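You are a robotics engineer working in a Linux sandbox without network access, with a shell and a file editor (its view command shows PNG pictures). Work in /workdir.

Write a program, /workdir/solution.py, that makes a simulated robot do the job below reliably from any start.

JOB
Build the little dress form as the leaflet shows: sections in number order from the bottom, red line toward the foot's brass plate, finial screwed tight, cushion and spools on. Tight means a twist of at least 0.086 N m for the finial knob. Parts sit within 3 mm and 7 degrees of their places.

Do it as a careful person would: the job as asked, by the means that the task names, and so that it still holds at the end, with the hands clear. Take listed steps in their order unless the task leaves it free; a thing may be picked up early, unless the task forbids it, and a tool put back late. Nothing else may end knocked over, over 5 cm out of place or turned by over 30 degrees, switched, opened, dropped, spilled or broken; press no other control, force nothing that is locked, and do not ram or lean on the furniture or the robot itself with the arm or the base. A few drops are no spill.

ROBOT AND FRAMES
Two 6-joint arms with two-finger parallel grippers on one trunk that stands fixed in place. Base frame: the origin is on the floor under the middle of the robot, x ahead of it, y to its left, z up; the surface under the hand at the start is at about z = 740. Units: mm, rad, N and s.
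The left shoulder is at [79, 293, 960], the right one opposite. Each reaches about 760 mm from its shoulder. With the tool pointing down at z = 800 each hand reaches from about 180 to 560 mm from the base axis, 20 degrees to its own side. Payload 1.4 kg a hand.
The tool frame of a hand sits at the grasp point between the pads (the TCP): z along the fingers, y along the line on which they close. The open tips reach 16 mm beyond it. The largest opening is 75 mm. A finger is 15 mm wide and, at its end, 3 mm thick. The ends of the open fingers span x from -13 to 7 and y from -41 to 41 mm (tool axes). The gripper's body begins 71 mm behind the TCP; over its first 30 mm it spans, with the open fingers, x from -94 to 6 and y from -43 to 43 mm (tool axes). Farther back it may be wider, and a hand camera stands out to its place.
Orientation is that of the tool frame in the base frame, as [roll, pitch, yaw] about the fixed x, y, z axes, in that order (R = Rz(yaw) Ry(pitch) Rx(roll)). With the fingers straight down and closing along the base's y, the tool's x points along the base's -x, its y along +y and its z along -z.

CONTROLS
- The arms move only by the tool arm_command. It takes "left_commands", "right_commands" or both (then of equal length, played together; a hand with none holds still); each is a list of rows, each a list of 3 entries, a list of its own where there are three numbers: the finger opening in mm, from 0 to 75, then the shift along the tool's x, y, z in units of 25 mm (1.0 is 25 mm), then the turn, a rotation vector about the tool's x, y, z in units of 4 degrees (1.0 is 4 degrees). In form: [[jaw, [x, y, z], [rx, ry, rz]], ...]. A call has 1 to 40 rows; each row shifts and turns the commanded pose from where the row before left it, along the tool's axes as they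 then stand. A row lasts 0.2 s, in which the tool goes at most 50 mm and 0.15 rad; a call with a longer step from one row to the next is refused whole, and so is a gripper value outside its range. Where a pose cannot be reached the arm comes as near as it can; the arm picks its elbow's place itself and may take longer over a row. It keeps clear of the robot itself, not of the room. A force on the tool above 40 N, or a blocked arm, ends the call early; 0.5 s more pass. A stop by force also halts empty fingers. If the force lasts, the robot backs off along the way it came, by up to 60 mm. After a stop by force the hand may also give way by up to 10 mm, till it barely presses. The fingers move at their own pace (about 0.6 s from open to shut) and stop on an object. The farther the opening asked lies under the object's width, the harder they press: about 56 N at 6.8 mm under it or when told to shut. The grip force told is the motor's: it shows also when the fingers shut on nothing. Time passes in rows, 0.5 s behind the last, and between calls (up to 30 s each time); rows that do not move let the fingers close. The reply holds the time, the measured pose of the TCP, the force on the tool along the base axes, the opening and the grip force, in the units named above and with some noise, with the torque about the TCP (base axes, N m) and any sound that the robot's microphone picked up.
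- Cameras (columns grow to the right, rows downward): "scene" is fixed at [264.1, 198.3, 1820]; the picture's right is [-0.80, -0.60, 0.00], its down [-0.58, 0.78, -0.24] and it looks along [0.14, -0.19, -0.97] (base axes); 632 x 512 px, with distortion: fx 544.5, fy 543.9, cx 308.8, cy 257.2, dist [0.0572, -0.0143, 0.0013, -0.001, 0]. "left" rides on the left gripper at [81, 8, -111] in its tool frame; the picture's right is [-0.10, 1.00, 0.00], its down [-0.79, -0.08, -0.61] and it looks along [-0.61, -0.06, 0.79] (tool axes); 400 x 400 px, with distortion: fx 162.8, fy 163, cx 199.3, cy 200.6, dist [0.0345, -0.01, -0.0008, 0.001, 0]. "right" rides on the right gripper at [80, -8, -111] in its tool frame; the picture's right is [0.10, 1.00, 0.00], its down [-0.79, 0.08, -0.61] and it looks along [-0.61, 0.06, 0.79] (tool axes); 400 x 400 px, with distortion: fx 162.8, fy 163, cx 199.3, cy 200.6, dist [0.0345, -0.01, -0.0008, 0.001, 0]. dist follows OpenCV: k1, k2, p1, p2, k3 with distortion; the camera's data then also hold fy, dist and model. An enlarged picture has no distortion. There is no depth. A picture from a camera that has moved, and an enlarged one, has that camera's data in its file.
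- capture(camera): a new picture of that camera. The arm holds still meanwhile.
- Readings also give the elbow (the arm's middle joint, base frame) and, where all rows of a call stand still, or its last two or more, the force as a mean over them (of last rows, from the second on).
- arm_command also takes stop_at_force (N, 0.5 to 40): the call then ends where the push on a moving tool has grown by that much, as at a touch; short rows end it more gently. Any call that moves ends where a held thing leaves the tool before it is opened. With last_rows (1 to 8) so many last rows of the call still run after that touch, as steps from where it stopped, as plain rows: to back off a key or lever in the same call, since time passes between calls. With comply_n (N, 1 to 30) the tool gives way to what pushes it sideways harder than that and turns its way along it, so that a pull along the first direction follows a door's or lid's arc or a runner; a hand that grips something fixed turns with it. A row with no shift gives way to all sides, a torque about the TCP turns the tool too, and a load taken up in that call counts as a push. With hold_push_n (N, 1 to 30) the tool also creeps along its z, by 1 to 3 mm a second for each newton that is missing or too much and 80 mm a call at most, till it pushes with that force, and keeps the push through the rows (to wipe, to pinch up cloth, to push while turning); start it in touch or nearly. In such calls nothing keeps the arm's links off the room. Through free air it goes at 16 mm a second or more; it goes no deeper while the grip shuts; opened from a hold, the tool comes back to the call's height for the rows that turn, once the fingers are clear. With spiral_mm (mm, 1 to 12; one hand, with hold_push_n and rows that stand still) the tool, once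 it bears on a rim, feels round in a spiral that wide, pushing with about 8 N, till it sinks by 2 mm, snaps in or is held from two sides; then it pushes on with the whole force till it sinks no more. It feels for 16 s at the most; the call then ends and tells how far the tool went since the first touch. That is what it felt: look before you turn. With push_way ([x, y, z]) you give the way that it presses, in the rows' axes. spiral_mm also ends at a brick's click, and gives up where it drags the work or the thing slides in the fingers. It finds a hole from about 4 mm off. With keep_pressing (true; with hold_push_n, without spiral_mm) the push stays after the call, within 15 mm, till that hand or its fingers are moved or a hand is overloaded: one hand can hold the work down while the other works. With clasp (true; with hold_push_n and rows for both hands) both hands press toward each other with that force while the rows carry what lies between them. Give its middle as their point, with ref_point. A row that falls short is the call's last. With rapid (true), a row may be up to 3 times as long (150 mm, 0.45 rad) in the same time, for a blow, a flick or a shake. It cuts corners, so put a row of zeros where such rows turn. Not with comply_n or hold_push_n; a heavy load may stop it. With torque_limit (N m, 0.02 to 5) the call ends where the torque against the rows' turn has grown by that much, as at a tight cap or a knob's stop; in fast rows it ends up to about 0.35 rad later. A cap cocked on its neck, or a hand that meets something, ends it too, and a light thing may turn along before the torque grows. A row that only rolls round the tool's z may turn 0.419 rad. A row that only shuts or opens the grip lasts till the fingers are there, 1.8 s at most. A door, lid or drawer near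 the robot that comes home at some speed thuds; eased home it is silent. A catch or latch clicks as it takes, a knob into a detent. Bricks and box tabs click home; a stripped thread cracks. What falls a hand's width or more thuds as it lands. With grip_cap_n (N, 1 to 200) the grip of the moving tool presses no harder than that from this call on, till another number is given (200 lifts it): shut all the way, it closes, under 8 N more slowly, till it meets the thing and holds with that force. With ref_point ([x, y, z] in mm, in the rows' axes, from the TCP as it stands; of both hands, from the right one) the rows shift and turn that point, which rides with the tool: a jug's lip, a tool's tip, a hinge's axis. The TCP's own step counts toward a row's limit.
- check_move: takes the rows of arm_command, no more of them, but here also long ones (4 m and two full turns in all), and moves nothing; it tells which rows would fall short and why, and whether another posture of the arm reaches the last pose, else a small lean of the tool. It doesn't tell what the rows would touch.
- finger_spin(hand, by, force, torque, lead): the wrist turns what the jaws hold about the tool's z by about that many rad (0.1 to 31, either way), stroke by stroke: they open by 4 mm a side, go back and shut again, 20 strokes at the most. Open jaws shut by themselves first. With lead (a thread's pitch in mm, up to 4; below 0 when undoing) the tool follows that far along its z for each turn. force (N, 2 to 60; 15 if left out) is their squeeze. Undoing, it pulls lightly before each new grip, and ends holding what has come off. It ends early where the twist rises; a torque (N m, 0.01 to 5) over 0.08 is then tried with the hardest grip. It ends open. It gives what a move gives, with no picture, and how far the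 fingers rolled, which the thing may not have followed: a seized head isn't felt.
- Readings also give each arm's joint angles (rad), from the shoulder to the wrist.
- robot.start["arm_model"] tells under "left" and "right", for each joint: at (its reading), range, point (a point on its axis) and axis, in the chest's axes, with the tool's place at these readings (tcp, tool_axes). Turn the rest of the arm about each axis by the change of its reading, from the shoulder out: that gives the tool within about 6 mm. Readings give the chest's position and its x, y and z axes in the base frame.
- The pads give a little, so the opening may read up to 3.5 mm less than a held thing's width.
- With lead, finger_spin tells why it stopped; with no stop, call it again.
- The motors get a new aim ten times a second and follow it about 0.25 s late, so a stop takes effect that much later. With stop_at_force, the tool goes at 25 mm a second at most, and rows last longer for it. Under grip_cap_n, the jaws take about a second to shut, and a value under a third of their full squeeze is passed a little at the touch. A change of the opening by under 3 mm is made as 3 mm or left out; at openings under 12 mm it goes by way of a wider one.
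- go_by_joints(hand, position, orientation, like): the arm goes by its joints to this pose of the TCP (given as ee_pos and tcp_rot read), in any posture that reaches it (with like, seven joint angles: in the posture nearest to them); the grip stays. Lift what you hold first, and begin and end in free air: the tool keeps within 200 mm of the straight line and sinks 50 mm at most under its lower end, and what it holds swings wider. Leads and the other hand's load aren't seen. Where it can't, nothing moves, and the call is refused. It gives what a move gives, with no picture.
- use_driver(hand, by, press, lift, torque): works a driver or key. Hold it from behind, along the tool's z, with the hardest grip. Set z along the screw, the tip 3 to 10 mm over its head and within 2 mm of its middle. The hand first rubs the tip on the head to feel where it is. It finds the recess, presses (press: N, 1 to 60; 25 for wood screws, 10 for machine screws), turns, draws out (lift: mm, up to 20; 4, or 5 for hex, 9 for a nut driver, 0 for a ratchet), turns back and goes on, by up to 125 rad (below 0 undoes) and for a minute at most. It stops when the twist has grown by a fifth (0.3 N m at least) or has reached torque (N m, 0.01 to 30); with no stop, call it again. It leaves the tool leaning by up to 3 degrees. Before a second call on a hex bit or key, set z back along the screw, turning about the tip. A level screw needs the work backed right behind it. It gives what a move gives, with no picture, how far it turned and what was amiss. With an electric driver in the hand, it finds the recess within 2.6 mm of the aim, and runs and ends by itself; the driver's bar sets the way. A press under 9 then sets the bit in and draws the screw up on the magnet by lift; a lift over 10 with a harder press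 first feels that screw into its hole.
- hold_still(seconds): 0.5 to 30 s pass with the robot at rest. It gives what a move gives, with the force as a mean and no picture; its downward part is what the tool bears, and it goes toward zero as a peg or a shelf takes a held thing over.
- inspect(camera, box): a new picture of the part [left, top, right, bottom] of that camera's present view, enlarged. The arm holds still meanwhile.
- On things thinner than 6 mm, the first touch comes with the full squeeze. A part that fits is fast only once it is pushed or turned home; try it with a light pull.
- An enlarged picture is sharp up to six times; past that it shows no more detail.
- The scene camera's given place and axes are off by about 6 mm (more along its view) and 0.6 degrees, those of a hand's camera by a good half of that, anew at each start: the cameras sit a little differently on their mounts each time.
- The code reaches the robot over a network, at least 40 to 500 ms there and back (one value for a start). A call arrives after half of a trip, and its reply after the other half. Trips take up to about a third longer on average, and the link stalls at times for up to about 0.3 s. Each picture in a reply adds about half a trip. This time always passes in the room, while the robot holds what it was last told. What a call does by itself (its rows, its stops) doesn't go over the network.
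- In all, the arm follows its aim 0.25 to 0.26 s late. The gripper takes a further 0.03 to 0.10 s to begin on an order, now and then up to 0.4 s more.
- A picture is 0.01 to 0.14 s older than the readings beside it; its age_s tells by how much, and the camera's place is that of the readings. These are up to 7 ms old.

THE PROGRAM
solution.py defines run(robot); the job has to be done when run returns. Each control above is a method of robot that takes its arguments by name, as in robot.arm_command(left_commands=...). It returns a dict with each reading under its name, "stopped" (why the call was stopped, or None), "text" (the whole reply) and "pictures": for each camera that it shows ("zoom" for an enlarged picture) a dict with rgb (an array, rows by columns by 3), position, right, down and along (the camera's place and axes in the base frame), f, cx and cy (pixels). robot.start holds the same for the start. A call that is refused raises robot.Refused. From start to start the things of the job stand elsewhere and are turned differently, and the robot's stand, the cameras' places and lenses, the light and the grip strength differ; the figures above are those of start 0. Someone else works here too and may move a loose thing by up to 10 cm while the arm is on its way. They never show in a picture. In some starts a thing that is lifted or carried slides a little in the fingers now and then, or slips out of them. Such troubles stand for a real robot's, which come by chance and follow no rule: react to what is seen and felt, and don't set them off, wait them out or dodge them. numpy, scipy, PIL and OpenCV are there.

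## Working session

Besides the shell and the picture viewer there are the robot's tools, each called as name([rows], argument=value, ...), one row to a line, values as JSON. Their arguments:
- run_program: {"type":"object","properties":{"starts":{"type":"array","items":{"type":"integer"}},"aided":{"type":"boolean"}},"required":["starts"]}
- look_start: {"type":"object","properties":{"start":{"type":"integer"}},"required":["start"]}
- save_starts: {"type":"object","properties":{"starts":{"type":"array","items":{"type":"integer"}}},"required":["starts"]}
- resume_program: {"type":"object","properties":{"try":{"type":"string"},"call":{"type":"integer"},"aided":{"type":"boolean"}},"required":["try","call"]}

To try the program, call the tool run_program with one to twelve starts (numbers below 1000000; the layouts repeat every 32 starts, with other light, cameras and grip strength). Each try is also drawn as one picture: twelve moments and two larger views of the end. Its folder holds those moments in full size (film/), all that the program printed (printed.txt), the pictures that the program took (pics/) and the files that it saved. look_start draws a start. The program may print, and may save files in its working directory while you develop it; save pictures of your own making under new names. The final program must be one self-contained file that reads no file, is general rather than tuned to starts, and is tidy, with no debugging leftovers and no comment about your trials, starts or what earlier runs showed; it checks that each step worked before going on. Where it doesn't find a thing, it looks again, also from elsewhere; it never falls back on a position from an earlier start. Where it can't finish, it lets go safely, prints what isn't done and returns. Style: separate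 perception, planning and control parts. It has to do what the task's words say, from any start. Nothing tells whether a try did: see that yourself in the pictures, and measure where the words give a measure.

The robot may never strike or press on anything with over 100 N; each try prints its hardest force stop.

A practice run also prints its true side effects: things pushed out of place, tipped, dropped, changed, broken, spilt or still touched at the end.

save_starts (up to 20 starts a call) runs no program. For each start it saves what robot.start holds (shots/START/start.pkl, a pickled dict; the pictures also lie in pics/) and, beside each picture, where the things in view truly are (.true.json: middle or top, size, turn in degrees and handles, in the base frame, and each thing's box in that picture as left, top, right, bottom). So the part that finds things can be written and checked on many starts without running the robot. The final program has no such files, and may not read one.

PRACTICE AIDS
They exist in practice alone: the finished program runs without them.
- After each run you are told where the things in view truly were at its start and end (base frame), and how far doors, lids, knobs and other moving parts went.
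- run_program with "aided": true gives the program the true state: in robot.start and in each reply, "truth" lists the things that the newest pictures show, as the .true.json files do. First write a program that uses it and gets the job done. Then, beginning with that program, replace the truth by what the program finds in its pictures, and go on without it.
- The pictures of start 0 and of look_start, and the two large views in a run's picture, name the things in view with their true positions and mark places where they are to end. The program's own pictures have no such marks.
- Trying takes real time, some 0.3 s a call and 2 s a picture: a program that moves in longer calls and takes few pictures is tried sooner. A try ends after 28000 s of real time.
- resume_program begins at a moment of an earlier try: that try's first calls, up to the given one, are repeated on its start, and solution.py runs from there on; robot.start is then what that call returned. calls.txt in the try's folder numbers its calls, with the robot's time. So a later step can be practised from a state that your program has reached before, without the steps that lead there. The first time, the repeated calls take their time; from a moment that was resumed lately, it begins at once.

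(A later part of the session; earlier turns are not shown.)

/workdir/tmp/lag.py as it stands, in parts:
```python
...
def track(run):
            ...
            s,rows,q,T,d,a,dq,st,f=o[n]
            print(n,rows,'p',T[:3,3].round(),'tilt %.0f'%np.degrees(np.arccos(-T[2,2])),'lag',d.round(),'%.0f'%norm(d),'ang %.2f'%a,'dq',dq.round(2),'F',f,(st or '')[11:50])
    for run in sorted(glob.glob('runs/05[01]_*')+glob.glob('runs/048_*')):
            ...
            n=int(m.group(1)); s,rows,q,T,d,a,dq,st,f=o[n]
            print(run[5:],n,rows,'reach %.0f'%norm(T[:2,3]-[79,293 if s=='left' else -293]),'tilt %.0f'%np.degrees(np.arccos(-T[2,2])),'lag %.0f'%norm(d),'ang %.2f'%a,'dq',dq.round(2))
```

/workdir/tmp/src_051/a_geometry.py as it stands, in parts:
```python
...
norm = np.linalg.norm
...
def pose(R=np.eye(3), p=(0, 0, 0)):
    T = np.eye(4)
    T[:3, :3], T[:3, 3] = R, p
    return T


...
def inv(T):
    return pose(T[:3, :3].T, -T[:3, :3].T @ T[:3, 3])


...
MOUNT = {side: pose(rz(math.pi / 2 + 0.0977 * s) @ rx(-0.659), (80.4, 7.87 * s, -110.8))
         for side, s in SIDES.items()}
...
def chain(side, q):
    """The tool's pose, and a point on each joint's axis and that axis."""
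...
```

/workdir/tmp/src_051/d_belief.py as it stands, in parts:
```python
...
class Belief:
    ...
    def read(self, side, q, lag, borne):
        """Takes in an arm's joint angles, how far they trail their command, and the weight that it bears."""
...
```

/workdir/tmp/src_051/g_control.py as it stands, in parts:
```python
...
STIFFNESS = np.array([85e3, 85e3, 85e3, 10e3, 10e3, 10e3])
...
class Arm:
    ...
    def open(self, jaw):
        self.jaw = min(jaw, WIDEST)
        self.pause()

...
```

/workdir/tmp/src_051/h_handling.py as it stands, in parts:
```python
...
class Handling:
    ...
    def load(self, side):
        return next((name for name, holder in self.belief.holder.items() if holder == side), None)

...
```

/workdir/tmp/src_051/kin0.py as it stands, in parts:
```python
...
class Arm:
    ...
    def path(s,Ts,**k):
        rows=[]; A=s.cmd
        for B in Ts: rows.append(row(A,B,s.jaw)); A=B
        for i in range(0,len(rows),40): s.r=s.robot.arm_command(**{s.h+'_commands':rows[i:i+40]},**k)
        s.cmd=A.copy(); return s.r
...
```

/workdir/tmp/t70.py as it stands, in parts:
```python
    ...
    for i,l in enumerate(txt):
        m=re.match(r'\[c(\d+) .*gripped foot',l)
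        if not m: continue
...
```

```bash
cd /workdir && grep -n "foot" src/f_planning.py | cut -c1-170; grep -n "    def plan" -A75 src/f_planning.py | cut -c1-150; sed -n 86,150p src/j_job.py
```

```text
7:# Each part in the leaflet's order: its place on the foot, and how far above that it starts to engage.
8:PLACES = {"foot": (shift(0, 0, 0), 0.0), "blue spool": (shift(-PIN, 0, 12), 34.4), "cushion": (shift(0, 0, 12), 20.0),
35:        "foot": [Hold(14.5, 0, square_on)],
49:    """Hand poses in the frame of an upright part. Firm ones are good for building with, and for lifting the foot."""
53:        if x or name == "foot":
55:        if name == "foot":
57:        tilts = TILTS[:4] if firm and name == "foot" else TILTS[-8:] if roll else TILTS
274:        """Whether a part lies where the foot is to stand or where the hands work round it."""
288:        if name == "foot":
311:        others = self.room(name, ghosts=["foot"]).points
360:            grasps = grasps_of(name, side, False) if name == "foot" else hooks_of_cushion() if name == "cushion" else []
362:        return grasps_of(name, side, False), [] if name == "foot" else self.places_on_table(name, side, away_from)
366:        rise = PLACES[name][1] + 14 if fitting and name != "foot" else 25
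388:    def plan(self, name, way, ghosts=(), shunned=(), away_from=None):
389-        """The best move to "fit" a part, or to "lift" or "slide" it to a handier spot; None if there is none.
390-
391-        Grasps like those of the shunned moves cost more, and so do the spots where these left the part lying.
392-        """
393-        now, skin = self.belief.where(name), SHAPES[name].skin
394-        room, best, best_cost = self.room(name, ghosts=ghosts), None, math.inf
395-        below = [ghost for ghost in ghosts if ORDER.index(ghost) < ORDER.index(name)]
396-        goal_room = self.room(name, ghosts=below) if way == "fit" else room
397-        for side in SIDES:
398-            grasps, targets = self.choices(name, way, side, away_from)
399-            laid = [other.target[:3, 3] for other in shunned if lean(other.target) > 0.5]
400-            targets = [(T, cost + 10 * sum(lean(T) > 0.5 and norm(T[:3, 3] - spot) < 100 for spot in laid))
401-                       for T, cost in targets]
402-            targets, options = sorted(targets, key=lambda target: target[1]), []
403-            for grasp in grasps if targets else []:
404-                q, margin = joints(side, shift(*(SHOULDER[side] - now[:3, 3]) * [0.02, 0.02, 0]) @ now @ grasp.hand)
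405-                if margin > 0:
406-                    again = sum(side == other.side and norm(grasp.hand[:3, :3] - other.grasp.hand[:3, :3]) < 0.3
407-                                for other in shunned)
408-                    options.append((grasp.cost + 0.15 * q[5] ** 2 + 0.2 / (margin + 0.1) + 2 * again, grasp))
409-            for cost, grasp in sorted(options, key=lambda option: option[0]):
410-                if cost + targets[0][1] + 0.6 > best_cost:
411-                    break
412-                points = carry(inv(grasp.hand), skin)
413-                if min(finger_distance(points, grasp.opening).min() - 0.5 + 5 * abs((now @ grasp.hand)[2, 1]),
414-                       body_distance(points, side, grasp.opening).min() - 5) < 0:
415-                    continue
416-                overreach = max(STRETCHED - 0.25 - self.belief.readings_for(side, now @ grasp.hand)[0][2], 0)
417-                if overreach and way == "fit":
418-                    continue
419-                cost += 30 * overreach + crowding(room.reaches(side, now @ grasp.hand, grasp.opening, HOVER))
420-                if cost + targets[0][1] < best_cost:
421-                    target, extra = self.best_end(name, side, grasp.hand, grasp.width, way == "fit", targets,
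422-                                                  goal_room, best_cost - cost)
423-                    if target is not None:
424-                        best, best_cost = Move(name, way, side, grasp, target, cost + extra), cost + extra
425-        note("plan", name, way, best and best.side, best_cost, best and math.acos(-(now @ best.grasp.hand)[2, 2]), best and lean(best.target))
426-        return best
427-
428-    def spot_for_load(self, name, side, gap):
429-        """Where on the table to put a part as it now sits in a hand; None if nowhere."""
430-        targets = sorted(self.places_on_table(name, side) + self.places_leaning(name, side), key=lambda end: end[1])
431-        hand = inv(self.belief.poses[name])
432-        return self.best_end(name, side, hand, gap, False, targets, self.room(), math.inf)[0] if targets else None
433-
434:    def plan_strokes(self, side):
435-        """A grasp of the finial on the form, and the azimuths from and to which a hand can turn it."""
436-        centre = self.belief.where("finial")[:3, 3]
437-        bearing = math.atan2(*(centre - SHOULDER[side])[1::-1])
438-        options = []
439-        for grasp in grasps_of("finial", side, True):
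440-            if abs(heading(grasp.hand @ pose(DOWN))) < 1e-3:
441-                poses = {swing: [pose(rz(bearing + sign * swing), centre + UP * rise) @ grasp.hand
442-                                 for sign in (1, 0, -1) for rise in (-6, 10)] for swing in (0.85, 0.7, 0.55, 0.4)}
443-                options += [(grasp.cost - 4 * swing, swing, grasp) for swing in poses
444-                            if all(self.belief.readings_for(side, T)[1] > 0.1 for T in poses[swing])]
445-        if not options:
446-            return None
447-        _, swing, grasp = min(options, key=lambda option: option[0])
448-        return Strokes(side, grasp, bearing + swing, bearing - swing)
        self.straight = True

    def next_step(self):
        """The next thing to do and the part that it is about, or None when all is done."""
        left = [name for name in ORDER if name not in self.built]
        missing = [name for name in ORDER if name not in self.belief.poses]
        if missing:
            return self.find, missing[0]
        if not self.charted:
            self.chart()
        self.planner.amend_chart()
        fallen = [name for name in left if self.belief.fallen(name)]
        if fallen:
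            return self.stage, fallen[0]
        if "foot" in left:
            blocking = [name for name in left[1:] if self.planner.in_the_way(name)]
            return (self.stage, blocking[0]) if blocking else (self.place_foot, "foot")
        self.planner.site = self.belief.where("foot").copy()
        awkward = [name for name in left if name not in self.handy]
        if awkward:
            return self.make_handy, min(awkward, key=lambda name: self.belief.where(name)[0, 3])
        if left:
            return self.add, left[0]
        if not self.tight:
            return self.fasten, "finial"
        return None if self.straight else (self.finish, "finial")

    def attempt(self, action, *arguments):
        """Tells whether an action went through; whatever stops it counts as a setback."""
        try:
            action(*arguments)
        except Exception as setback:
            print("Setback:", setback)
            note("SETBACK", str(setback) if isinstance(setback, Setback) else "CRASH " + __import__("traceback").format_exc())
            return False
        return True

    def work(self):
        while step := self.next_step():
            key = step[0].__name__, step[1]
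            self.tries[key] += 1
            note("=====", *key)
            if self.tries[key] > MOST_TRIES:
                break
            if not self.attempt(*step) and not any(self.attempt(self.recover) for _ in range(6)):
                break

    def withdraw(self):
        if self.busy and self.load(self.busy):
            self.attempt(self.unload, self.busy)
        self.attempt(self.park)

    def report(self):
        left = [name for name in ORDER if name not in self.built]
        undone = (f"not on the form: {', '.join(left)}" if left else "the finial isn't tight" if not self.tight
                  else None if self.straight else "the form isn't seen to be straight")
        print(f"Not finished: {undone}." if undone else "The dress form is built and its finial is tight.")


def run(robot):
    job = Job(robot)
    if job.attempt(job.survey) or job.attempt(job.survey):
        job.attempt(job.work)
        job.withdraw()
    job.report()
```

```bash
cd /workdir && ls runs/052_start524/pics | grep png | sed -n '116,132p' | tr '\n' ' '; cat tmp/last.py | head -30; sed -n 50,140p src/i_building.py
```

```text
1129_zoom.png 112_right.png 1131_zoom.png 1133_zoom.png 1135_zoom.png 1137_zoom.png 1139_zoom.png 1141_zoom.png 1146_zoom.png 1147_zoom.png 116_right.png 121_right.png 125_right.png 130_right.png 133_right.png 137_right.png 142_right.png import sys,glob,cv2,numpy as np
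# last.py out run:first:count ...   (picture indices as in the log's p-number; negative = from the end)
ims=[]
for a in sys.argv[1:]:
    run,i,n=a.split(':'); i=int(i); n=int(n)
    d=glob.glob('/workdir/runs/'+run.replace('/','_start'))[0]
    fs=sorted([f for f in glob.glob(d+'/pics/*.png') if not f.split('/')[-1].startswith('000_')],key=lambda f:int(f.split('/')[-1].split('_')[0]))
    i=len(fs)+i if i<0 else i-1
    for k in range(i,min(i+n,len(fs))):
        im=cv2.resize(cv2.imread(fs[k]),(380,380),interpolation=cv2.INTER_AREA); im=(255*(im/255.)**0.75).astype(np.uint8); cv2.putText(im,'%s p%d'%(run,k+1),(4,16),0,0.55,(0,255,255),2); ims.append(im)
cols=min(len(ims),4 if len(ims)!=6 else 3)
while len(ims)%cols: ims.append(np.zeros_like(ims[0]))
cv2.imwrite('/workdir/tmp/o.png',np.vstack([np.hstack(ims[i:i+cols]) for i in range(0,len(ims),cols)]))
    def watch(self, side, name, scales=(0.5, 2), least=0.4):
        """Measures a part, and the one under it with ever more allowance for a move; tells whether that one shows."""
        eye, under = self.eyes[side], support_of(name)
        points = [carry(T, SHAPES[name].vertices) for T in (self.belief.where(name), self.seat_of(name))]
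        if under != "foot":
            vertices = SHAPES[under].vertices
            points.append(carry(self.belief.where(under), vertices[vertices[:, 2] > SHAPES[under].height - 48]))
        view = eye.zoom(np.vstack(points), 25 if under == "foot" else 8)
        if not eye.track(view, name, IN_HAND, [(scale, least) for scale in (0.33, 1, 3, 7)]):
            raise Setback(f"the {name} doesn't show where it should")
        spread = SWAYING if name == "finial" else ON_FORM
        return any(eye.measure(view, under, 0.4 if scale < 4 else 0.6, spread * scale) for scale in scales)

    def sight_seat(self, side, name, scales=(0.5, 2)):
        """Makes sure of a held part and of its seat. A foot that doesn't show has been moved."""
        if not self.watch(side, name, scales):
            self.foot_moved = support_of(name) == "foot"
            raise Setback(f"the {support_of(name)} doesn't show where it should")

    def align(self, side, name, height):
        """Brings a held part to a height right over its seat."""
        for _ in range(4):
            self.arms[side].ease(self.over_seat(name, height))
            self.sight_seat(side, name)
            note("align", self.offset(name) * [1, 1, 1, 57, 57, 57])
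            if norm(self.offset(name)[:2]) < 1.1:
                break

    def lower(self, side, name, floor):
        """Wiggles a part in at its entry, and on down to a height over its seat. The cushion's hole narrows late."""
        arm, entry = self.arms[side], PLACES[name][1] - 6 * (name == "cushion")
        height, stuck = self.offset(name)[2], 0
        while height > floor + 0.8 and stuck < 2:
            aim = floor - 0.5 if height < entry - 5 else max(entry - 2.5, floor - 0.5)
            heights = np.linspace(height, aim, int(abs(height - aim) / 2.2) + 2)[1:]
            arm.wiggle([self.over_seat(name, h) for h in heights], PUSH)
            stuck += self.offset(name)[2] > height - 1.5
            height = self.offset(name)[2]
            note("down", aim, self.offset(name)[:3], "force", arm.force)
        arm.relax()

    def fit(self, move):
        """Puts the held part on the form. The finial is only started on its thread."""
        name, side = move.name, move.side
        arm, belief, entry = self.arms[side], self.belief, PLACES[name][1]
        floor = THREAD * (name == "finial")
        self.hover(side, move.target @ inv(belief.poses[name]), entry + 26, entry + 18, entry + 12)
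        self.check_load(side)
        self.sight_seat(side, name, (2, 6, 16))
        for _ in range(3):
            self.align(side, name, entry + 6)
            self.lower(side, name, floor)
            if name == "finial":
                arm.trace([self.over_seat(name, floor - 2, -0.1 * (k + 1)) for k in range(10)])
            self.watch(side, name)
            note("seated", self.offset(name) * [1, 1, 1, 57, 57, 57])
            offset = self.offset(name)
            if offset[2] < max(entry - 4 - 0.3 * norm(offset[:2]), floor + 0.8) and norm(offset[3:5]) < 0.07:
                break
            if name == "finial":
                arm.trace([self.over_seat(name, entry + 2, 0.1 * (k + 1)) for k in range(10)])
            arm.glide(self.over_seat(name, entry + 8), 25)
        else:
            raise Setback(f"the {name} won't go on")
        self.leave(side, name, floor)
        if not self.seated(side, name):
            raise Setback(f"the {name} doesn't sit right")

    def leave(self, side, name, height):
        """Lets go of a part that has come down to a height over its seat."""
        T = self.seat_of(name) @ shift(0, 0, height)
        self.let_go(side)
        self.belief.put_on(name, support_of(name), T, ON_FORM * 2)
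        self.rise(side, 28)

    def threaded(self):
        """Whether the finial is so far down its stud that it would lift the shoulder with it."""
        if "neck" not in self.built or not self.belief.on_foot("finial"):
            return False
        offset = self.offset("finial")
        return norm(offset[:2]) < 6 and offset[2] < THREAD + 1.5 and norm(offset[3:]) < 0.15

    def seated(self, side, name):
        """Whether a part that has been let go plainly shows on its seat, or the finial on its thread."""
        self.watch(side, name, least=0.55)
        offset = self.offset(name)
        note("left", offset * [1, 1, 1, 57, 57, 57])
        if name == "finial":
            return self.threaded()
        return norm(offset[:2]) < 2.5 and abs(offset[2]) < 2.0 and norm(offset[3:]) < 0.1
```

```bash
cd /workdir && python3 tmp/last.py 052/524:114:12
```

```text
(no output)
```

View /workdir/tmp/o.png

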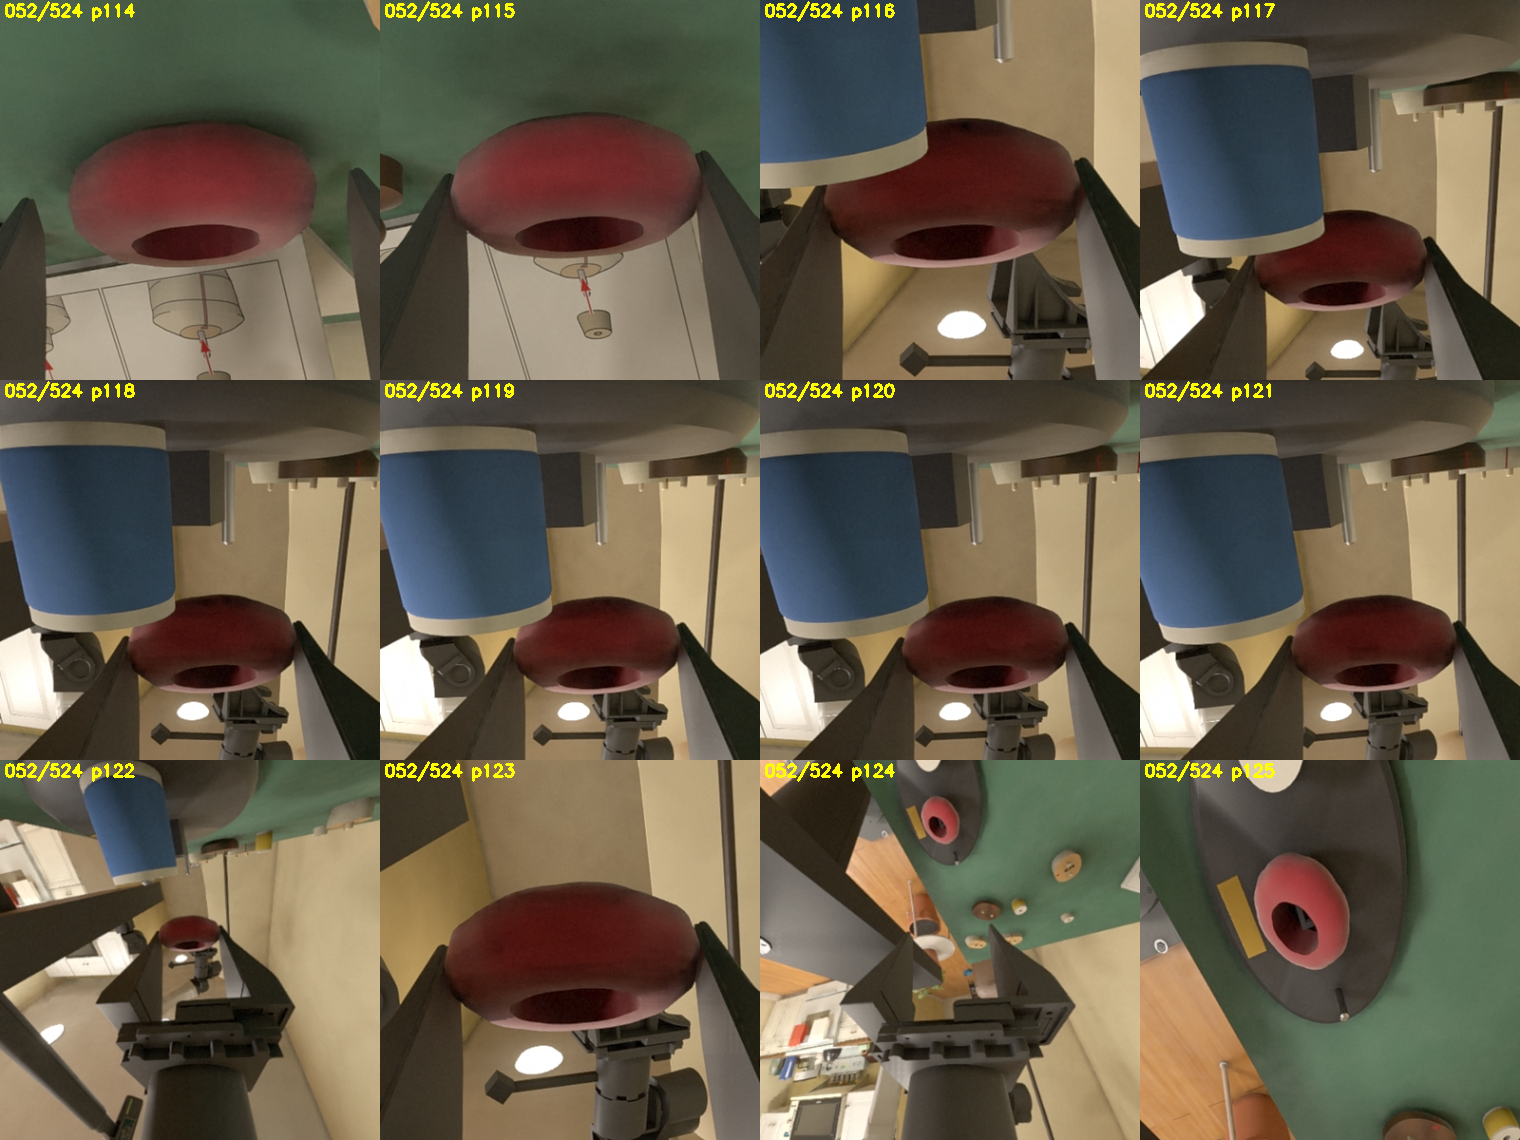

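```bash
cd /workdir && python3 - <<'E'
import sys,glob,json,numpy as np
sys.path.insert(0,'src')
from g_control import *
np.set_printoptions(precision=2,suppress=True,linewidth=200)
fs=sorted([f for f in glob.glob('runs/052_start524/pics/*.json') if not f.split('/')[-1].startswith('000_')],key=lambda f:int(f.split('/')[-1].split('_')[0]))
for k in (113,114,115,116,117,118,121,122,123):
    j=json.load(open(fs[k-1]))
    if k==113: print(j.keys())
    if k==122:
        C=pose(np.column_stack([j['right'],j['down'],j['along']]) if 'along' in j else np.eye(3), j['position']); T=C@inv(MOUNT['left']); print('tool',T[:3,3],'tilt',np.degrees(np.arccos(-T[2,2])),T[:3,:3])
    print(k,fs[k-1].split('/')[-1],np.array(j['position']))
E
sed -n 24,75p src/f_planning.py | cut -c1-140; grep -n "^PALM" -B3 -A28 src/b_shapes.py | cut -c1-140; grep -n "^class Room" -A62 src/f_planning.py | cut -c1-140
```

```text
dict_keys(['position', 'right', 'down', 'along', 'f', 'cx', 'cy', 'fy', 'dist', 'model', 'age_s'])
113 339_left.json [513.1 123.  856.3]
114 345_zoom.json [511.1 122.8 796. ]
115 351_zoom.json [509.6 123.1 815.8]
116 354_zoom.json [380.2 139.6 758.2]
117 355_zoom.json [380.2 139.6 758.2]
118 358_zoom.json [380.9 139.6 754.7]
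121 364_zoom.json [382.  139.3 752.6]
tool [345.19  14.82 832.51] tilt 78.33889889732042 [[ 0.01  0.99 -0.16]
 [ 0.2  -0.16 -0.97]
 [-0.98 -0.02 -0.2 ]]
122 368_left.json [371.3 137.  776. ]
123 369_zoom.json [371.3 137.  776. ]
Move = collections.namedtuple("Move", "name way side grasp target cost")
Strokes = collections.namedtuple("Strokes", "side grasp first last")


def holds_of(name, firm):
    """Where a part can be pinched. The first hold is the firm one; those with a roll reach the farthest."""
    lengthwise, square_on, base = [0, math.pi], np.arange(4) * math.pi / 2, SHAPES[name].height - PEG
    pegs = [Hold(base + height, cost - r / 2, x=x, roll=roll)
            for x, r in PEGS for height, cost, roll in ((1.2, 5, 0), (2.2, 8, 0.3))]
    spool = [Hold(12, 0), Hold(18, 0.5), Hold(24, 1.5), Hold(27, 4)]
    holds = {
        "foot": [Hold(14.5, 0, square_on)],
        "pole": [Hold(83.8, 1, square_on), Hold(58, 0)],
        "blue spool": spool, "yellow spool": spool,
        "cushion": [Hold(3, 0), Hold(7, 1.5)],
        "neck": [Hold(3, 0), Hold(7, 0.5), Hold(11, 1.5)],
        "finial": [Hold(2.8, 0), Hold(14, 0.5), Hold(18, 5, roll=0.55)],
        "hem board": [Hold(4, 0, lengthwise), *pegs],
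        "shoulder": [Hold(24, 0), Hold(30, 1), Hold(37, 2)],
    }.get(name, [Hold(3, 0, lengthwise), *pegs])
    return holds[:1] if firm else holds


@functools.lru_cache(None)
def grasps_of(name, side, firm):
    """Hand poses in the frame of an upright part. Firm ones are good for building with, and for lifting the foot."""
    grasps, skin = [], SHAPES[name].skin
    for height, cost, azimuths, x, roll in holds_of(name, firm):
        within = skin[(skin[:, 2] > height - 0.5) & (skin[:, 2] < height + 16)]
        if x or name == "foot":
            within = within[norm(within[:, :2] - [x, 0], axis=1) < 15]
        if name == "foot":
            within = np.pad(square(10), ((0, 0), (0, 1)))
        tilts = TILTS[:4] if firm and name == "foot" else TILTS[-8:] if roll else TILTS
        for azimuth in azimuths:
            across = (within - [x, 0, 0]) @ rz(azimuth)[:, 1]
            width, middle = np.ptp(across), (across.min() + across.max()) / 2
            shorts = [0.0] if firm or width < 25 or name == "pole" else [0.0, 0.12 * width, 0.22 * width]
            for tilt, short, turn in itertools.product(tilts, shorts, {roll, -roll}):
                if width < WIDEST - 7 and (not short or tilt > 0.7):
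                    past = -0.5 if x and roll else 6 * math.sin(tilt) - 8 * math.cos(tilt) - short
                    edge = [x, 0, height] + rz(azimuth) @ [past, middle, 0]
                    hand = tool(edge, azimuth, tilt) @ pose(rz(turn)) @ shift(-FINGER_FRONT, 0, -TIP)
                    opening = min(width + (8 if roll else 30 if name == "pole" else 20), WIDEST)
                    grasps.append(Grasp(hand, width, opening, cost + 20 * short / width + 2 * abs(tilt - 0.4)))
    return [grasp for grasp in grasps if headroom(side, grasp.hand, grasp.opening, low=True) > 3]


def grasps_when_fallen(name, side, T):
    """Hand poses with level fingers, in the frame of a part that lies at a pose. Narrow places are the best."""
    centre, grasps = carry(T, SHAPES[name].centre), []
    points = carry(T, SHAPES[name].skin) - centre
262-
263-
264-OPEN_FINGERS = add_finger(add_finger(Shape(), 1, WIDEST), -1, WIDEST).finish()
265:PALM = [Shape().loft([(z, outline, "gripper", 0) for z in span]).finish() for span, outline in (
266-    ((-101, -58), rectangle(-94, 12, -62, 62)), ((-160, -101), disc(36, 12) + [-44, 0]))]
146:class Room:
147-    """The things to keep clear of, as points."""
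148-
149-    def __init__(self, belief, fixtures, things):
150-        self.belief = belief
151-        self.points = np.vstack([fixtures] + [carry(T, SHAPES[name].skin) for name, T in things])
152-        self.tall = self.points[self.points[:, 2] > TABLE + 70][::3]
153-
154-    def clearance(self, side, q, gap, load=None, low=False):
155-        """The least distance from an arm and its load (name, pose in the hand) to anything.
156-
157-        With low, the fingertips and the load may come down to the table.
158-        """
159-        T = self.belief.hand(side, q)
160-        offsets = self.points - carry(T, [0, 0, -70])
161-        points = carry(inv(T), self.points[np.einsum("ij,ij->i", offsets, offsets) < 190 ** 2])
162-        least = [60.0, headroom(side, shift(0, 0, -TABLE) @ T, gap, low)]
163-        if len(points):
164-            least += [finger_distance(points, gap).min(), body_distance(points, side, gap).min() - 3]
165-        if load and not low:
166-            shape = SHAPES[load[0]]
167-            least.append(carry(T @ load[1], shape.vertices)[:, 2].min() - TABLE)
168-            if len(points):
169-                x, y, z = carry(inv(load[1]), points).T
170-                a, b, c = np.maximum(shape.high, -shape.low)
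171-                rim = (np.hypot(x / a, y / b) - 1.05) * b
172-                least.append(box_distance(rim, np.maximum(z - c, -z)).min())
173-        if len(self.tall):
174-            _, _, elbow, wrist, knuckle, _ = chain(side, q)[1]
175-            least += [rod_distance(self.tall, a, b, 48).min() for a, b in ((elbow, wrist), (wrist, knuckle))]
176-        return min(least)
177-
178-    def reaches(self, side, T, gap, rise):
179-        """The clearance on the way straight down to a tool pose from a height; below zero if out of reach."""
180-        least = 60.0
181-        for height in (0, rise, rise / 2):
182-            q, margin = self.belief.readings_for(side, shift(0, 0, height) @ T)
183-            if margin < 0.03:
184-                return -1.0
185-            least = min(least, self.clearance(side, q, gap, low=True), 4 + 60 * margin)
186-            if least < 0:
187-                break
188-        return least
189-
190-    def route(self, side, start, goal, gap, load=None):
191-        """Joint postures that lead from start to goal clear of everything, or None.
192-
193-        The shortest way through a web of postures is checked leg by leg, and a blocked leg is taken out of the web.
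194-        """
195-        random = np.random.default_rng(0)
196-        for wanted, strays in ((24, 0), (12, 20), (5, 40)):
197-            nodes = [start, goal] + [posture(side, bearing, 250, 1000, 0, 0.3) for bearing in (-0.5, 0.0, 0.5)]
198-            for end in (start, goal):
199-                T = forward(side, end)
200-                inward = (SHOULDER[side] - T[:3, 3]) * [1, 1, 0]
201-                steps = [inward * pull + UP * rise for pull in (0, 0.15, 0.35) for rise in (0, 35, 90, 160, 250)][1:]
202-                steps += list(random.normal(size=(strays, 3)) * 35 + 0.08 * inward + UP * 35)
203-                nodes += [q for q, margin in (joints(side, shift(*step) @ T) for step in steps) if margin > 0.05]
204-            room = np.array([self.clearance(side, q, gap, load) for q in nodes])
205-            marks = np.array([carry(forward(side, q), [(0, 0, 0), (80, 0, -110), (-90, 0, -60)]) for q in nodes])
206-            lengths = norm(marks[:, None] - marks[None], axis=3).max(2)
207-            usable = (room > wanted) | (np.arange(len(nodes)) < 2)
208-            web = (lengths + 15) * np.outer(usable, usable)
```

```bash
cd /workdir && grep -n "IN_HAND =" -B1 src/*.py | cut -c1-170; grep -n "    def sight" -A75 src/e_eyes.py | cut -c1-140; grep -n "^class Sighting" -A36 src/c_vision.py | cut -c1-140; grep -n "^def headroom" -A12 src/f_planning.py | cut -c1-140
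```

```text
src/h_handling.py-15-# How far a part may shift and turn in the fingers.
src/h_handling.py:16:IN_HAND = np.array([1.2, 0.7, 1.2, 0.03, 0.04, 0.02])
118:    def sight(self, view, name, moved):
119-        """The best fit of a part that may have moved by a spread."""
120-        before = self.belief.covariance.copy()
121-        self.belief.loosen(name, moved)
122-        shape, (seen, slopes) = SHAPES[name], self.belief.expect(self.side, name)
123-        doubt, starts, on_felt = self.belief.doubt(slopes), [seen], self.before_felt(name)
124-        self.belief.covariance = before
125-        turn = (name not in ROUND) * math.sqrt(doubt[5, 5])
126-        spread = math.sqrt(np.trace(doubt[:3, :3]) + (np.trace(doubt[3:5, 3:5]) + turn ** 2) * shape.radius ** 2)
127-        if spread > (4 if on_felt else 8):
128-            colouring = Colouring(view, self.felt, self.hand_solids(), table_only=False)
129-            starts.append(colouring.climb(shape, seen, 2 * doubt)[0])
130-        if turn > 0.05 and not on_felt:
131-            starts += [seen @ pose(rz(sign * 1.5 * turn)) for sign in (1, -1)]
132-        if spread > 5 and not on_felt:
133-            starts += [seen @ shift(*step) for step in 3.5 * np.vstack([np.eye(3), -np.eye(3)])]
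134-        others, slack = self.hand_solids() + self.part_solids(name), min(1.5 + 1.5 * spread, 6)
135-        return max((Sighting(view, shape, seen, doubt, others, on_felt, slack, start) for start in starts),
136-                   key=lambda sighting: sighting.quality)
137-
138-    def measure(self, view, name, least=0.5, moved=np.zeros(6)):
139-        """Refines the pose of a part, which may have moved by a spread; tells whether it showed within that."""
140-        sighting, before = self.sight(view, name, moved), self.belief.covariance.copy()
141-        least *= 0.7 if name == "foot" or lean(self.belief.where(name)) > 1 else 1.0
142-        self.belief.loosen(name, moved)
143-        ok = sighting.quality > least and sighting.support > 10 and self.belief.absorb(self.side, name, sighting)
144-        note("measure", name, sighting, ok, float(moved[0]))
145-        if not ok:
146-            self.belief.covariance = before
147-        return ok
148-
149-    def track(self, view, name, spread, looks):
150-        """Measures a part with ever more allowance for a move: each look has a scale and the quality that it needs.
151-
152-        A middling fit won't do where a wide allowance gives a plainly better one, as after a slide in the fingers.
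153-        """
154-        if self.measure(view, name, 0.8, spread * looks[0][0]):
155-            return True
156-        best = max(self.sight(view, name, spread * scale).quality for scale in (3, 7))
157-        floor = best - 0.15 if best > 0.75 else 0.0
158-        first = self.sight(view, name, spread * looks[0][0]).quality  # dev
159-        if floor > first > looks[0][1]:  # dev
160-            note("BETTER", name, best, first, name in self.belief.holder)
161-        return any(self.measure(view, name, max(least, floor), spread * scale) for scale, least in looks)
162-
163-    def in_sight(self, name):
164-        """The share of a part that the whole picture shows past the hand."""
165-        points = carry(self.belief.expect(self.side, name)[0], SHAPES[name].patches[::4])
166-        shown = self.wide.holds(self.wide.project(points), 3) & (points[:, 2] > 30)
167-        rays = points / np.maximum(points[:, 2:], 1)
168-        return np.mean(shown & (cast(rays, self.hand_solids())[0] > points[:, 2]))
169-
170-    def table_masks(self, view, camera, height, hand, parts, fringe=0):
171-        """Which map cells, lifted to a height, show in a picture, which show felt, and which a known part.
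172-
173-        Things count as wider by a fringe of pixels.
174-        """
175-        points = carry(inv(camera), MAP_POINTS + UP * height)
176-        pixels = view.project(points)
177-        bare = felt_share(colour_features(cv2.GaussianBlur(view.image, (0, 0), 0.7)) - self.felt)
178-        layers = [view.silhouette(hand, 4 + fringe), ndimage.minimum_filter(bare, 2 * fringe + 1),
179-                  view.silhouette(parts, 2 + fringe)]
180-        layers = sample(np.dstack(layers).astype(np.float32), pixels)
181-        steep = camera[2, 3] - TABLE > 0.45 * norm(points, axis=2)
182-        shown = view.holds(pixels, 2) & (points[..., 2] > 30) & (layers[..., 0] < 0.5) & steep
183-        return shown, shown & (layers[..., 1] > 0.5), shown & (layers[..., 2] > 0.5)
184-
185-    def strangers(self, view):
186-        """Places and half widths of things on the felt that no known part explains.
187-
188-        Large and near ones come first: they are hard to mistake, and they calibrate the arm for the others.
189-        """
190-        camera = self.belief.camera(self.side)
191-        shown, bare, known = self.table_masks(view, camera, 10, self.hand_solids(), self.part_solids())
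192-        strange = shown & ~bare & ~known & hull_of(bare)
193-        depth = cv2.GaussianBlur(cv2.distanceTransform(strange.astype(np.uint8), cv2.DIST_L2, 5) * CELL, (0, 0), 1.5)
163:class Sighting:
164-    """A shape fitted to a picture: its pose in the camera, how well it fits, and what the picture tells of it."""
165-
166-    def __init__(self, view, shape, guess, doubt, others, on_felt, slack, start=None):
167-        """The guess has the covariance doubt; the edges are sought up to slack mm from the start."""
168-        self.shape, self.pose = shape, guess if start is None else start
169-        self.quality = self.support = self.marked = 0.0
170-        self.pixel = pixel = max(carry(guess, shape.middle)[2], 30) / view.focal[0]
171-        trust = np.linalg.inv(doubt + np.diag([0.01] * 3 + [1e-6] * 3))
172-        coarse = max(slack / pixel / 5, 1)
173-        for factor, reach in ((coarse, 5), (coarse, 3), (coarse ** 0.5, 3), (1, 2)):
174-            outline = Outline(view.shrunk(factor), shape, self.pose, others, reach, on_felt)
175-            if len(outline.points) < 12:
176-                return
177-            for scale in (reach / 2, reach / 4, 0.6):
178-                errors, slopes = outline.errors(self.pose)
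179-                weights = outline.strength / (1 + (errors / scale) ** 2) ** 2
180-                weighted = slopes.T * weights / (0.25 * max(1, weights.sum() / 80))
181-                self.information, pull = weighted @ slopes, weighted @ errors
182-                step = np.linalg.solve(self.information + trust, pull + trust @ twist(inv(self.pose) @ guess))
183-                self.pose, self.pull = self.pose @ nudge(step), pull - self.information @ step
184-        close = abs(outline.errors(self.pose)[0]) < max(0.7, shape.tolerance / pixel)
185-        met = close * np.minimum(2 * outline.strength, 1)
186-        self.support = outline.contrast @ met
187-        self.quality = self.support / outline.contrast.sum()
188-        marks = np.isin(outline.sides, [MATERIAL["red"], MATERIAL["brass"]]).any(0)
189-        self.marked = met[marks].sum() / (marks.sum() + 1)
190-        self.outline = outline  # dev
191-
192-    @property
193-    def score(self):
194-        """How well the edges fit, with the red and brass marks counting extra."""
195-        return self.quality + 0.2 * self.marked
196-
197-    def measurement(self, expected):
198-        """The twist from an expected pose to the seen one, and its covariance."""
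199-        noise = np.linalg.inv(self.information + np.diag([1e-4] * 3 + [1e-1] * 3))
99:def headroom(side, T, gap, low):
100-    """How far a hand, at one or many poses, stays above the plane z = 0. With low, the fingertips may touch it."""
101-    corners = [(x, y * (gap / 2 + w), z, 1) for x, w, z in ((7, 3, TIP), (-4.5, 3, TIP), (-94, 23, -53), (12, 23, -58))
102-               for y in (-1, 1)] + [MOUNT[side] @ [*CAMERA_BODY, 1]]
103-    return (T[..., 2, :] @ np.array(corners).T + ([30 * low] * 4 + [0] * 4 + [-CAMERA_DEPTH])).min(-1)
104-
105-
106-def box_distance(*beyond):
107-    """Distance to a box, from how far points lie beyond it along each axis."""
108-    beyond = np.array(beyond)
109-    return np.sqrt((np.maximum(beyond, 0) ** 2).sum(0)) + np.minimum(beyond.max(0), 0)
110-
111-
```

```bash
cd /workdir && grep -n "    def confirm" -A14 src/e_eyes.py | cut -c1-140; grep -n "    def best_end" -A24 src/f_planning.py | cut -c1-140; grep -h "BETTER" runs/051_*/log.txt | cut -c1-80 | head -20; python3 - <<'E'
import glob,re,collections,numpy as np
d=collections.defaultdict(list)
for f in glob.glob('runs/04[4-8]_*/log.txt')+glob.glob('runs/05[01]_*/log.txt'):
    for m in re.finditer(r'lifted (.*?) gap .* moved \[(.*?)\]',open(f).read()):
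        v=np.array(m.group(2).split(),float); d[re.sub(r' \d','',m.group(1))].append(v)
for k,v in d.items():
    v=np.array(v); print(k,len(v),'ry pct',np.percentile(abs(v[:,4]),[50,90,98]).round(1),'top',np.sort(abs(v[:,4]))[-4:].round(1),'rx top',np.sort(abs(v[:,3]))[-2:].round(1))
E
grep -h -B3 "lifted cushion" runs/05[01]_*/log.txt | grep measure | cut -c1-80 | head -30
```

```text
317:    def confirm(self, name, spread):
318-        """Looks for a part where it is believed to be, and then farther and farther round there.
319-
320-        A held part may stand before anything, so at last a fainter outline will do for it.
321-        """
322-        view = self.zoom(carry(self.belief.where(name), SHAPES[name].vertices), 16)
323-        looks = [(1, 0.5), (3, 0.55), (7, 0.6)] + [(1, 0.38)] * (name in self.belief.holder)
324-        return self.track(view, name, spread, looks) and not self.turned_round(view, name)
325-
326-    def turned_round(self, view, name):
327-        """Whether a part that stands on the table fits the picture better with its front and back swapped."""
328-        if name in ROUND or name == "pole" or name in self.belief.holder or lean(self.belief.where(name)) > 0.1:
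329-            return False
330-        seen, others = self.belief.expect(self.side, name)[0], self.hand_solids() + self.part_solids(name)
331-        believed, swapped = (Sighting(view, SHAPES[name], seen @ pose(rz(turn)), np.diag(on_table(3, 0.05)) ** 2,
364:    def best_end(self, name, side, hand, width, fitting, targets, room, budget):
365-        """The cheapest of some targets for a part with a hand at a pose in its frame, and its cost."""
366-        rise = PLACES[name][1] + 14 if fitting and name != "foot" else 25
367-        ends, best = [], None
368-        hands = shift(0, 0, -TABLE) @ np.array([target for target, _ in targets]) @ hand
369-        level = (abs(hands[:, 2, 1]) < MOST_ROLL) | (width == 0)
370-        possible = level & (headroom(side, hands, width + 12, low=True) > 3)
371-        for target, cost in itertools.compress(targets, possible):
372-            if cost > budget or len(ends) > 40:
373-                continue
374-            q, margin = joints(side, shift(0, 0, rise) @ target @ hand)
375-            if fitting and name == "finial":
376-                margin = min(margin, joints(side, target @ pose(rz(-1.2), UP * rise) @ hand)[1])
377-            if margin > 0.02:
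378-                tight = joints(side, shift(0, 0, rise + 25) @ target @ hand)[1] < 0.05
379-                ends.append((cost + 0.15 * q[5] ** 2 + 0.3 / (margin + 0.1) + 1.5 * tight, target))
380-        for cost, target in sorted(ends, key=lambda end: end[0])[:12]:
381-            if cost + 0.2 > budget:
382-                break
383-            cost += crowding(room.reaches(side, target @ hand, width + 12, rise))
384-            if cost < budget:
385-                best, budget = target, cost
386-        return best, budget
387-
388-    def plan(self, name, way, ghosts=(), shunned=(), away_from=None):
[c351 p138 t573] BETTER cushion 0.92 0.74 True 
[c392 p144 t616] BETTER cushion 0.83 0.67 True 
[c405 p149 t649] BETTER cushion 0.89 0.64 True 
[c414 p156 t840] BETTER yellow spool 0.80 0.61 True 
[c423 p155 t834] BETTER cushion 0.91 0.72 True 
[c369 p138 t591] BETTER yellow spool 0.81 0.59 True 
pole 72 ry pct [0.3 0.9 2.4] top [1.1 2.3 2.4 2.7] rx top [1. 3.]
section 664 ry pct [0.1 0.4 0.6] top [4.2 6.2 6.2 6.6] rx top [8.  8.1]
foot 65 ry pct [0.1 0.3 0.4] top [0.3 0.4 0.4 0.4] rx top [0.5 0.7]
blue spool 67 ry pct [0.1 0.4 2.7] top [0.5 2.2 3.  5. ] rx top [0.5 0.6]
cushion 69 ry pct [0.5 1.4 2.8] top [2.1 2.2 3.2 4.1] rx top [1.8 2.5]
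yellow spool 62 ry pct [0.2 3.7 5.3] top [4.8 5.1 5.4 5.9] rx top [1.  2.6]
hem board 122 ry pct [0.1 0.3 0.4] top [0.4 0.4 0.5 0.5] rx top [0.6 0.7]
shoulder 84 ry pct [0.1 0.2 0.3] top [0.3 0.3 0.3 0.4] rx top [0.3 0.3]
neck 69 ry pct [0.6 1.7 4. ] top [ 2.4  2.8  4.7 13.9] rx top [2.9 3.1]
finial 74 ry pct [0.4 0.9 2.1] top [1.2 1.3 2.8 4. ] rx top [1.1 2.5]
[c318 p125 t490] measure cushion q=0.81 n=237 px=0.23 True 3.31  chi=0
[c307 p122 t525] measure cushion q=0.84 n=258 px=0.23 True 3.31  chi=0
[c298 p115 t532] measure cushion q=0.81 n=250 px=0.23 True 1.20  chi=1
[c347 p136 t566] measure cushion q=0.68 n=199 px=0.23 False 1.20  chi=2
[c347 p136 t566] measure cushion q=0.68 n=199 px=0.23 True 1.20  chi=3
[c309 p117 t496] measure cushion q=0.64 n=188 px=0.23 False 1.20  chi=3
[c309 p117 t496] measure cushion q=0.64 n=188 px=0.23 True 1.20  chi=5
[c291 p121 t484] measure cushion q=0.81 n=249 px=0.23 True 1.20  chi=1
[c382 p140 t591] measure cushion q=0.93 n=269 px=0.23 True 1.20  chi=0
[c503 p185 t880] measure cushion q=0.72 n=214 px=0.22 False 1.20  chi=4
[c503 p185 t880] measure cushion q=0.72 n=214 px=0.22 True 1.20  chi=5
[c388 p147 t778] measure cushion q=0.82 n=254 px=0.23 True 1.20  chi=0
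[c314 p128 t538] measure cushion q=0.76 n=227 px=0.23 False 1.20  chi=4
[c314 p128 t538] measure cushion q=0.76 n=227 px=0.23 True 1.20  chi=0
[c410 p150 t796] measure cushion q=0.73 n=213 px=0.23 False 1.20  chi=2
[c410 p150 t796] measure cushion q=0.73 n=213 px=0.23 True 1.20  chi=1
[c338 p127 t526] measure cushion q=0.87 n=265 px=0.23 True 1.20  chi=0
[c294 p118 t441] measure cushion q=0.82 n=250 px=0.23 True 1.20  chi=2
[c308 p118 t523] measure cushion q=0.82 n=255 px=0.23 True 1.20  chi=1
```

```bash
cd /workdir && for f in $(grep -l "BETTER cushion" runs/051_*/log.txt); do echo $f; grep -B3 -A7 "BETTER cushion" $f | grep -v "measure foot\|way round" | cut -c1-120; done; grep -n "^def crowding" -A5 src/f_planning.py
```

```text
runs/051_start451/log.txt
[c350 p137 t573] measure cushion q=0.69 n=202 px=0.23 False 1.20  chi=3
[c350 p137 t573] measure cushion q=0.69 n=202 px=0.23 True 1.20  chi=0
[c351 p138 t573] measure cushion q=0.74 n=174 px=0.30 False 0.40  chi=0
[c351 p138 t573] BETTER cushion 0.92 0.74 True 
[c351 p138 t573] measure cushion q=0.74 n=174 px=0.30 False 0.40  chi=0
[c351 p138 t573] measure cushion q=0.75 n=177 px=0.30 False 1.20  chi=0
[c351 p138 t573] measure cushion q=0.90 n=218 px=0.30 True 3.60  chi=0
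[c353 p139 t579] measure cushion q=0.88 n=237 px=0.27 True 0.40  chi=1
[c353 p139 t579] align [-0.9  1.2 26.   0.2 -0.  -0. ] 
runs/051_start462/log.txt
[c389 p143 t609] down 11.50 [-3.4  1.1  7.3] force [ 0.4 -2.2 -1. ] 
[c390 p143 t615] down -0.50 [-2.9  0.6 -0.5] force [-1.   0.5  3.8] 
[c392 p144 t616] measure cushion q=0.67 n=73 px=0.27 False 0.40  chi=2
[c392 p144 t616] BETTER cushion 0.83 0.67 True 
[c392 p144 t616] measure cushion q=0.67 n=73 px=0.27 False 0.40  chi=2
[c392 p144 t616] measure cushion q=0.68 n=76 px=0.27 False 1.20  chi=2
[c392 p144 t616] measure cushion q=0.77 n=66 px=0.27 True 3.60  chi=1
[c392 p144 t616] seated [-3.2  1.2  1.4  2.6  4.4 -0.1] 
[c395 p145 t623] measure cushion q=0.75 n=110 px=0.27 False 0.40  chi=2
[c395 p145 t623] measure cushion q=0.75 n=110 px=0.27 True 0.40  chi=11
--
[c402 p148 t643] down 11.50 [-3.   0.5  4.2] force [ 1.1 -1.  -0.4] 
[c403 p148 t648] down -0.50 [-0.7 -0.8 -0.9] force [-1.8  2.4  3.3] 
[c405 p149 t649] measure cushion q=0.64 n=61 px=0.27 False 0.40  chi=1
[c405 p149 t649] BETTER cushion 0.89 0.64 True 
[c405 p149 t649] measure cushion q=0.64 n=61 px=0.27 False 0.40  chi=1
[c405 p149 t649] measure cushion q=0.63 n=61 px=0.27 False 1.20  chi=1
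[c405 p149 t649] measure cushion q=0.76 n=70 px=0.27 True 3.60  chi=3
[c405 p149 t649] seated [ 5.5 -2.3 -0.4 -0.4  3.   0. ] 
[c409 p150 t653] measure cushion q=0.91 n=91 px=0.27 True 0.40  chi=5
runs/051_start474/log.txt
[c420 p154 t827] down 11.50 [ 0.4 -0.7  7.7] force [ 1.5 -2.  -0.8] 
[c421 p154 t832] down -0.50 [-0.   1.  -0.6] force [ 0.2 -1.2  0.2] 
[c423 p155 t834] measure cushion q=0.72 n=77 px=0.27 False 0.40  chi=5
[c423 p155 t834] BETTER cushion 0.91 0.72 True 
[c423 p155 t834] measure cushion q=0.72 n=77 px=0.27 False 0.40  chi=5
[c423 p155 t834] measure cushion q=0.87 n=92 px=0.27 True 1.20  chi=2
[c423 p155 t834] seated [-0.4  0.4  0.1  0.2  3.2 -0. ] 
[c427 p156 t840] measure cushion q=0.91 n=174 px=0.27 True 0.40  chi=2
[c427 p156 t840] left [ 0.3  0.4 -0.3  0.2 -0.5  0. ] 
240:def crowding(clearance):
241-    """What it costs to work with little room."""
242-    return 12 / clearance if clearance > 3 else math.inf
243-
244-
245-class Planner:
```

```bash
cd /workdir && cat > tmp/lag2.py <<'E'
from lag import *
def sag(side,q):
    T, points, axes = chain(side, q); levers = np.cross(axes, T[:3, 3] - points)
    give = 11.5*levers[:,2]/STIFFNESS
    return norm(give@levers), give
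rows=[]
for run in sorted(glob.glob('../runs/05[01]_*')+glob.glob('../runs/04[4-8]_*')):
    try: o=track(run)
    except Exception as e: continue
    txt=open(run+'/log.txt').read()
    for m in re.finditer(r'\[c(\d+) .*gripped foot',txt):
        n=int(m.group(1)); s,_,q,T,*_=o[n]
        nxt=txt[m.end():].split('\n')[1]
        rows.append((sag(s,q)[0],run[8:],'reach %.0f'%norm(T[:2,3]-[79,293 if s=='left' else -293]),'tilt %.0f'%np.degrees(np.arccos(-T[2,2])),sag(s,q)[1].round(3)[1:4],re.sub(r'\[.*?\] ','',nxt,1)[:60]))
rows.sort(key=lambda r:-r[0])
print(len(rows), np.percentile([r[0] for r in rows if 'hoist' in r[-1]],[10,50,75,90]))
for r in rows[:26]: print('%.0f'%r[0],*r[1:])
E
cd tmp && python3 lag2.py
```

```text
74 [48.649 58.325 66.918 73.66 ]
90 048_start391 reach 583 tilt 35 [-0.079 -0.046 -0.113] slid [-11.    8.   -4.3] [ 5.5 -0.6 -4.9] 
90 045_start327 reach 582 tilt 35 [-0.079 -0.046 -0.111] slid [-7.4  9.2 -0.6] [ 6.2 -0.3 -6.6] 
76 051_start457 reach 554 tilt 28 [-0.075 -0.043 -0.081] hoist 11.50 [-2.4 -0.3  4.5] [  0.2  -0.5 -11.5] 
76 048_start393 reach 554 tilt 28 [-0.075 -0.043 -0.081] hoist 11.50 [-2.1 -1.7  7.3] [ -0.6  -1.3 -11.9] 
76 047_start361 reach 554 tilt 28 [-0.075 -0.043 -0.08 ] hoist 11.50 [-2.4 -1.3  4. ] [  4.3   3.8 -11.6] 
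76 044_start233 reach 554 tilt 28 [-0.075 -0.043 -0.08 ] hoist 11.50 [-0.8 -1.3  5.2] [ -3.6  -2.5 -12. ] 
75 048_start391 reach 544 tilt 28 [-0.074 -0.042 -0.082] hoist 11.50 [0.4 0.8 6.2] [ -0.6  -0.3 -11.5] 
75 051_start474 reach 532 tilt 30 [-0.072 -0.042 -0.089] STOPPED arm_command stopped in row 18 (right hand): the arm 
75 045_start327 reach 542 tilt 29 [-0.073 -0.042 -0.082] hoist 11.50 [-0.7 -1.7  4.9] [  1.6   0.6 -11.2] 
74 044_start239 reach 541 tilt 30 [-0.073 -0.042 -0.081] hoist 11.50 [-4.  -2.5  1.7] [  3.4   2.8 -11.3] 
74 044_start239 reach 537 tilt 31 [-0.072 -0.042 -0.081] STOPPED arm_command stopped in row 9 (right hand): the arm w
73 044_start239 reach 540 tilt 30 [-0.073 -0.042 -0.079] STOPPED arm_command stopped in row 9 (right hand): the arm w
73 048_start399 reach 536 tilt 30 [-0.072 -0.042 -0.08 ] STOPPED arm_command stopped in row 9 (right hand): the arm w
73 048_start399 reach 534 tilt 30 [-0.072 -0.042 -0.08 ] hoist 11.50 [-3.  -0.1  4.5] [  1.1   0.9 -10.7] 
73 044_start225 reach 545 tilt 26 [-0.074 -0.041 -0.074] hoist 11.50 [ 2.5 -1.5  3.9] [  1.   -1.  -11.7] 
73 047_start353 reach 545 tilt 26 [-0.074 -0.041 -0.073] hoist 11.50 [-1.7 -0.4  0.8] [ -1.8  -0.1 -10.1] 
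72 047_start346 reach 517 tilt 30 [-0.07  -0.042 -0.087] STOPPED arm_command stopped in row 4 (right hand): the arm w
72 048_start385 reach 543 tilt 25 [-0.074 -0.041 -0.072] hoist 11.50 [1.5 1.3 7.1] [ -0.1  -0.7 -12.1] 
72 051_start474 reach 516 tilt 29 [-0.07  -0.041 -0.086] STOPPED arm_command stopped in row 18 (right hand): the arm 
72 048_start410 reach 516 tilt 29 [-0.07  -0.041 -0.085] STOPPED arm_command stopped in row 10 (right hand): the arm 
71 044_start232 reach 545 tilt 28 [-0.073 -0.041 -0.069] hoist 11.50 [-3.4 -1.1  2.6] [  4.1  -3.8 -11.9] 
69 044_start235 reach 527 tilt 26 [-0.071 -0.041 -0.07 ] hoist 11.50 [-3.  -2.9  5.6] [  0.    0.6 -11.5] 
68 047_start363 reach 525 tilt 26 [-0.071 -0.04  -0.069] hoist 11.50 [-2.5 -0.8  2. ] [  1.2   0.4 -10.9] 
68 051_start478 reach 530 tilt 27 [-0.072 -0.04  -0.064] hoist 11.50 [0.3 0.7 4.8] [ -0.1   0.3 -12.1] 
67 050_start30 reach 529 tilt 27 [-0.071 -0.04  -0.063] hoist 11.50 [1.  0.7 6. ] [ -0.1   1.7 -11.3] 
67 051_start474 reach 530 tilt 25 [-0.072 -0.04  -0.062] hoist 11.50 [-5.4 -0.6  3.8] [ -4.7  -1.1 -10.9] /workdir/tmp/lag2.py:14: DeprecationWarning: 'count' is passed as positional argument
  rows.append((sag(s,q)[0],run[8:],'reach %.0f'%norm(T[:2,3]-[79,293 if s=='left' else -293]),'tilt %.0f'%np.degrees(np.arccos(-T[2,2])),sag(s,q)[1].round(3)[1:4],re.sub(r'\[.*?\] ','',nxt,1)[:60]))
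```

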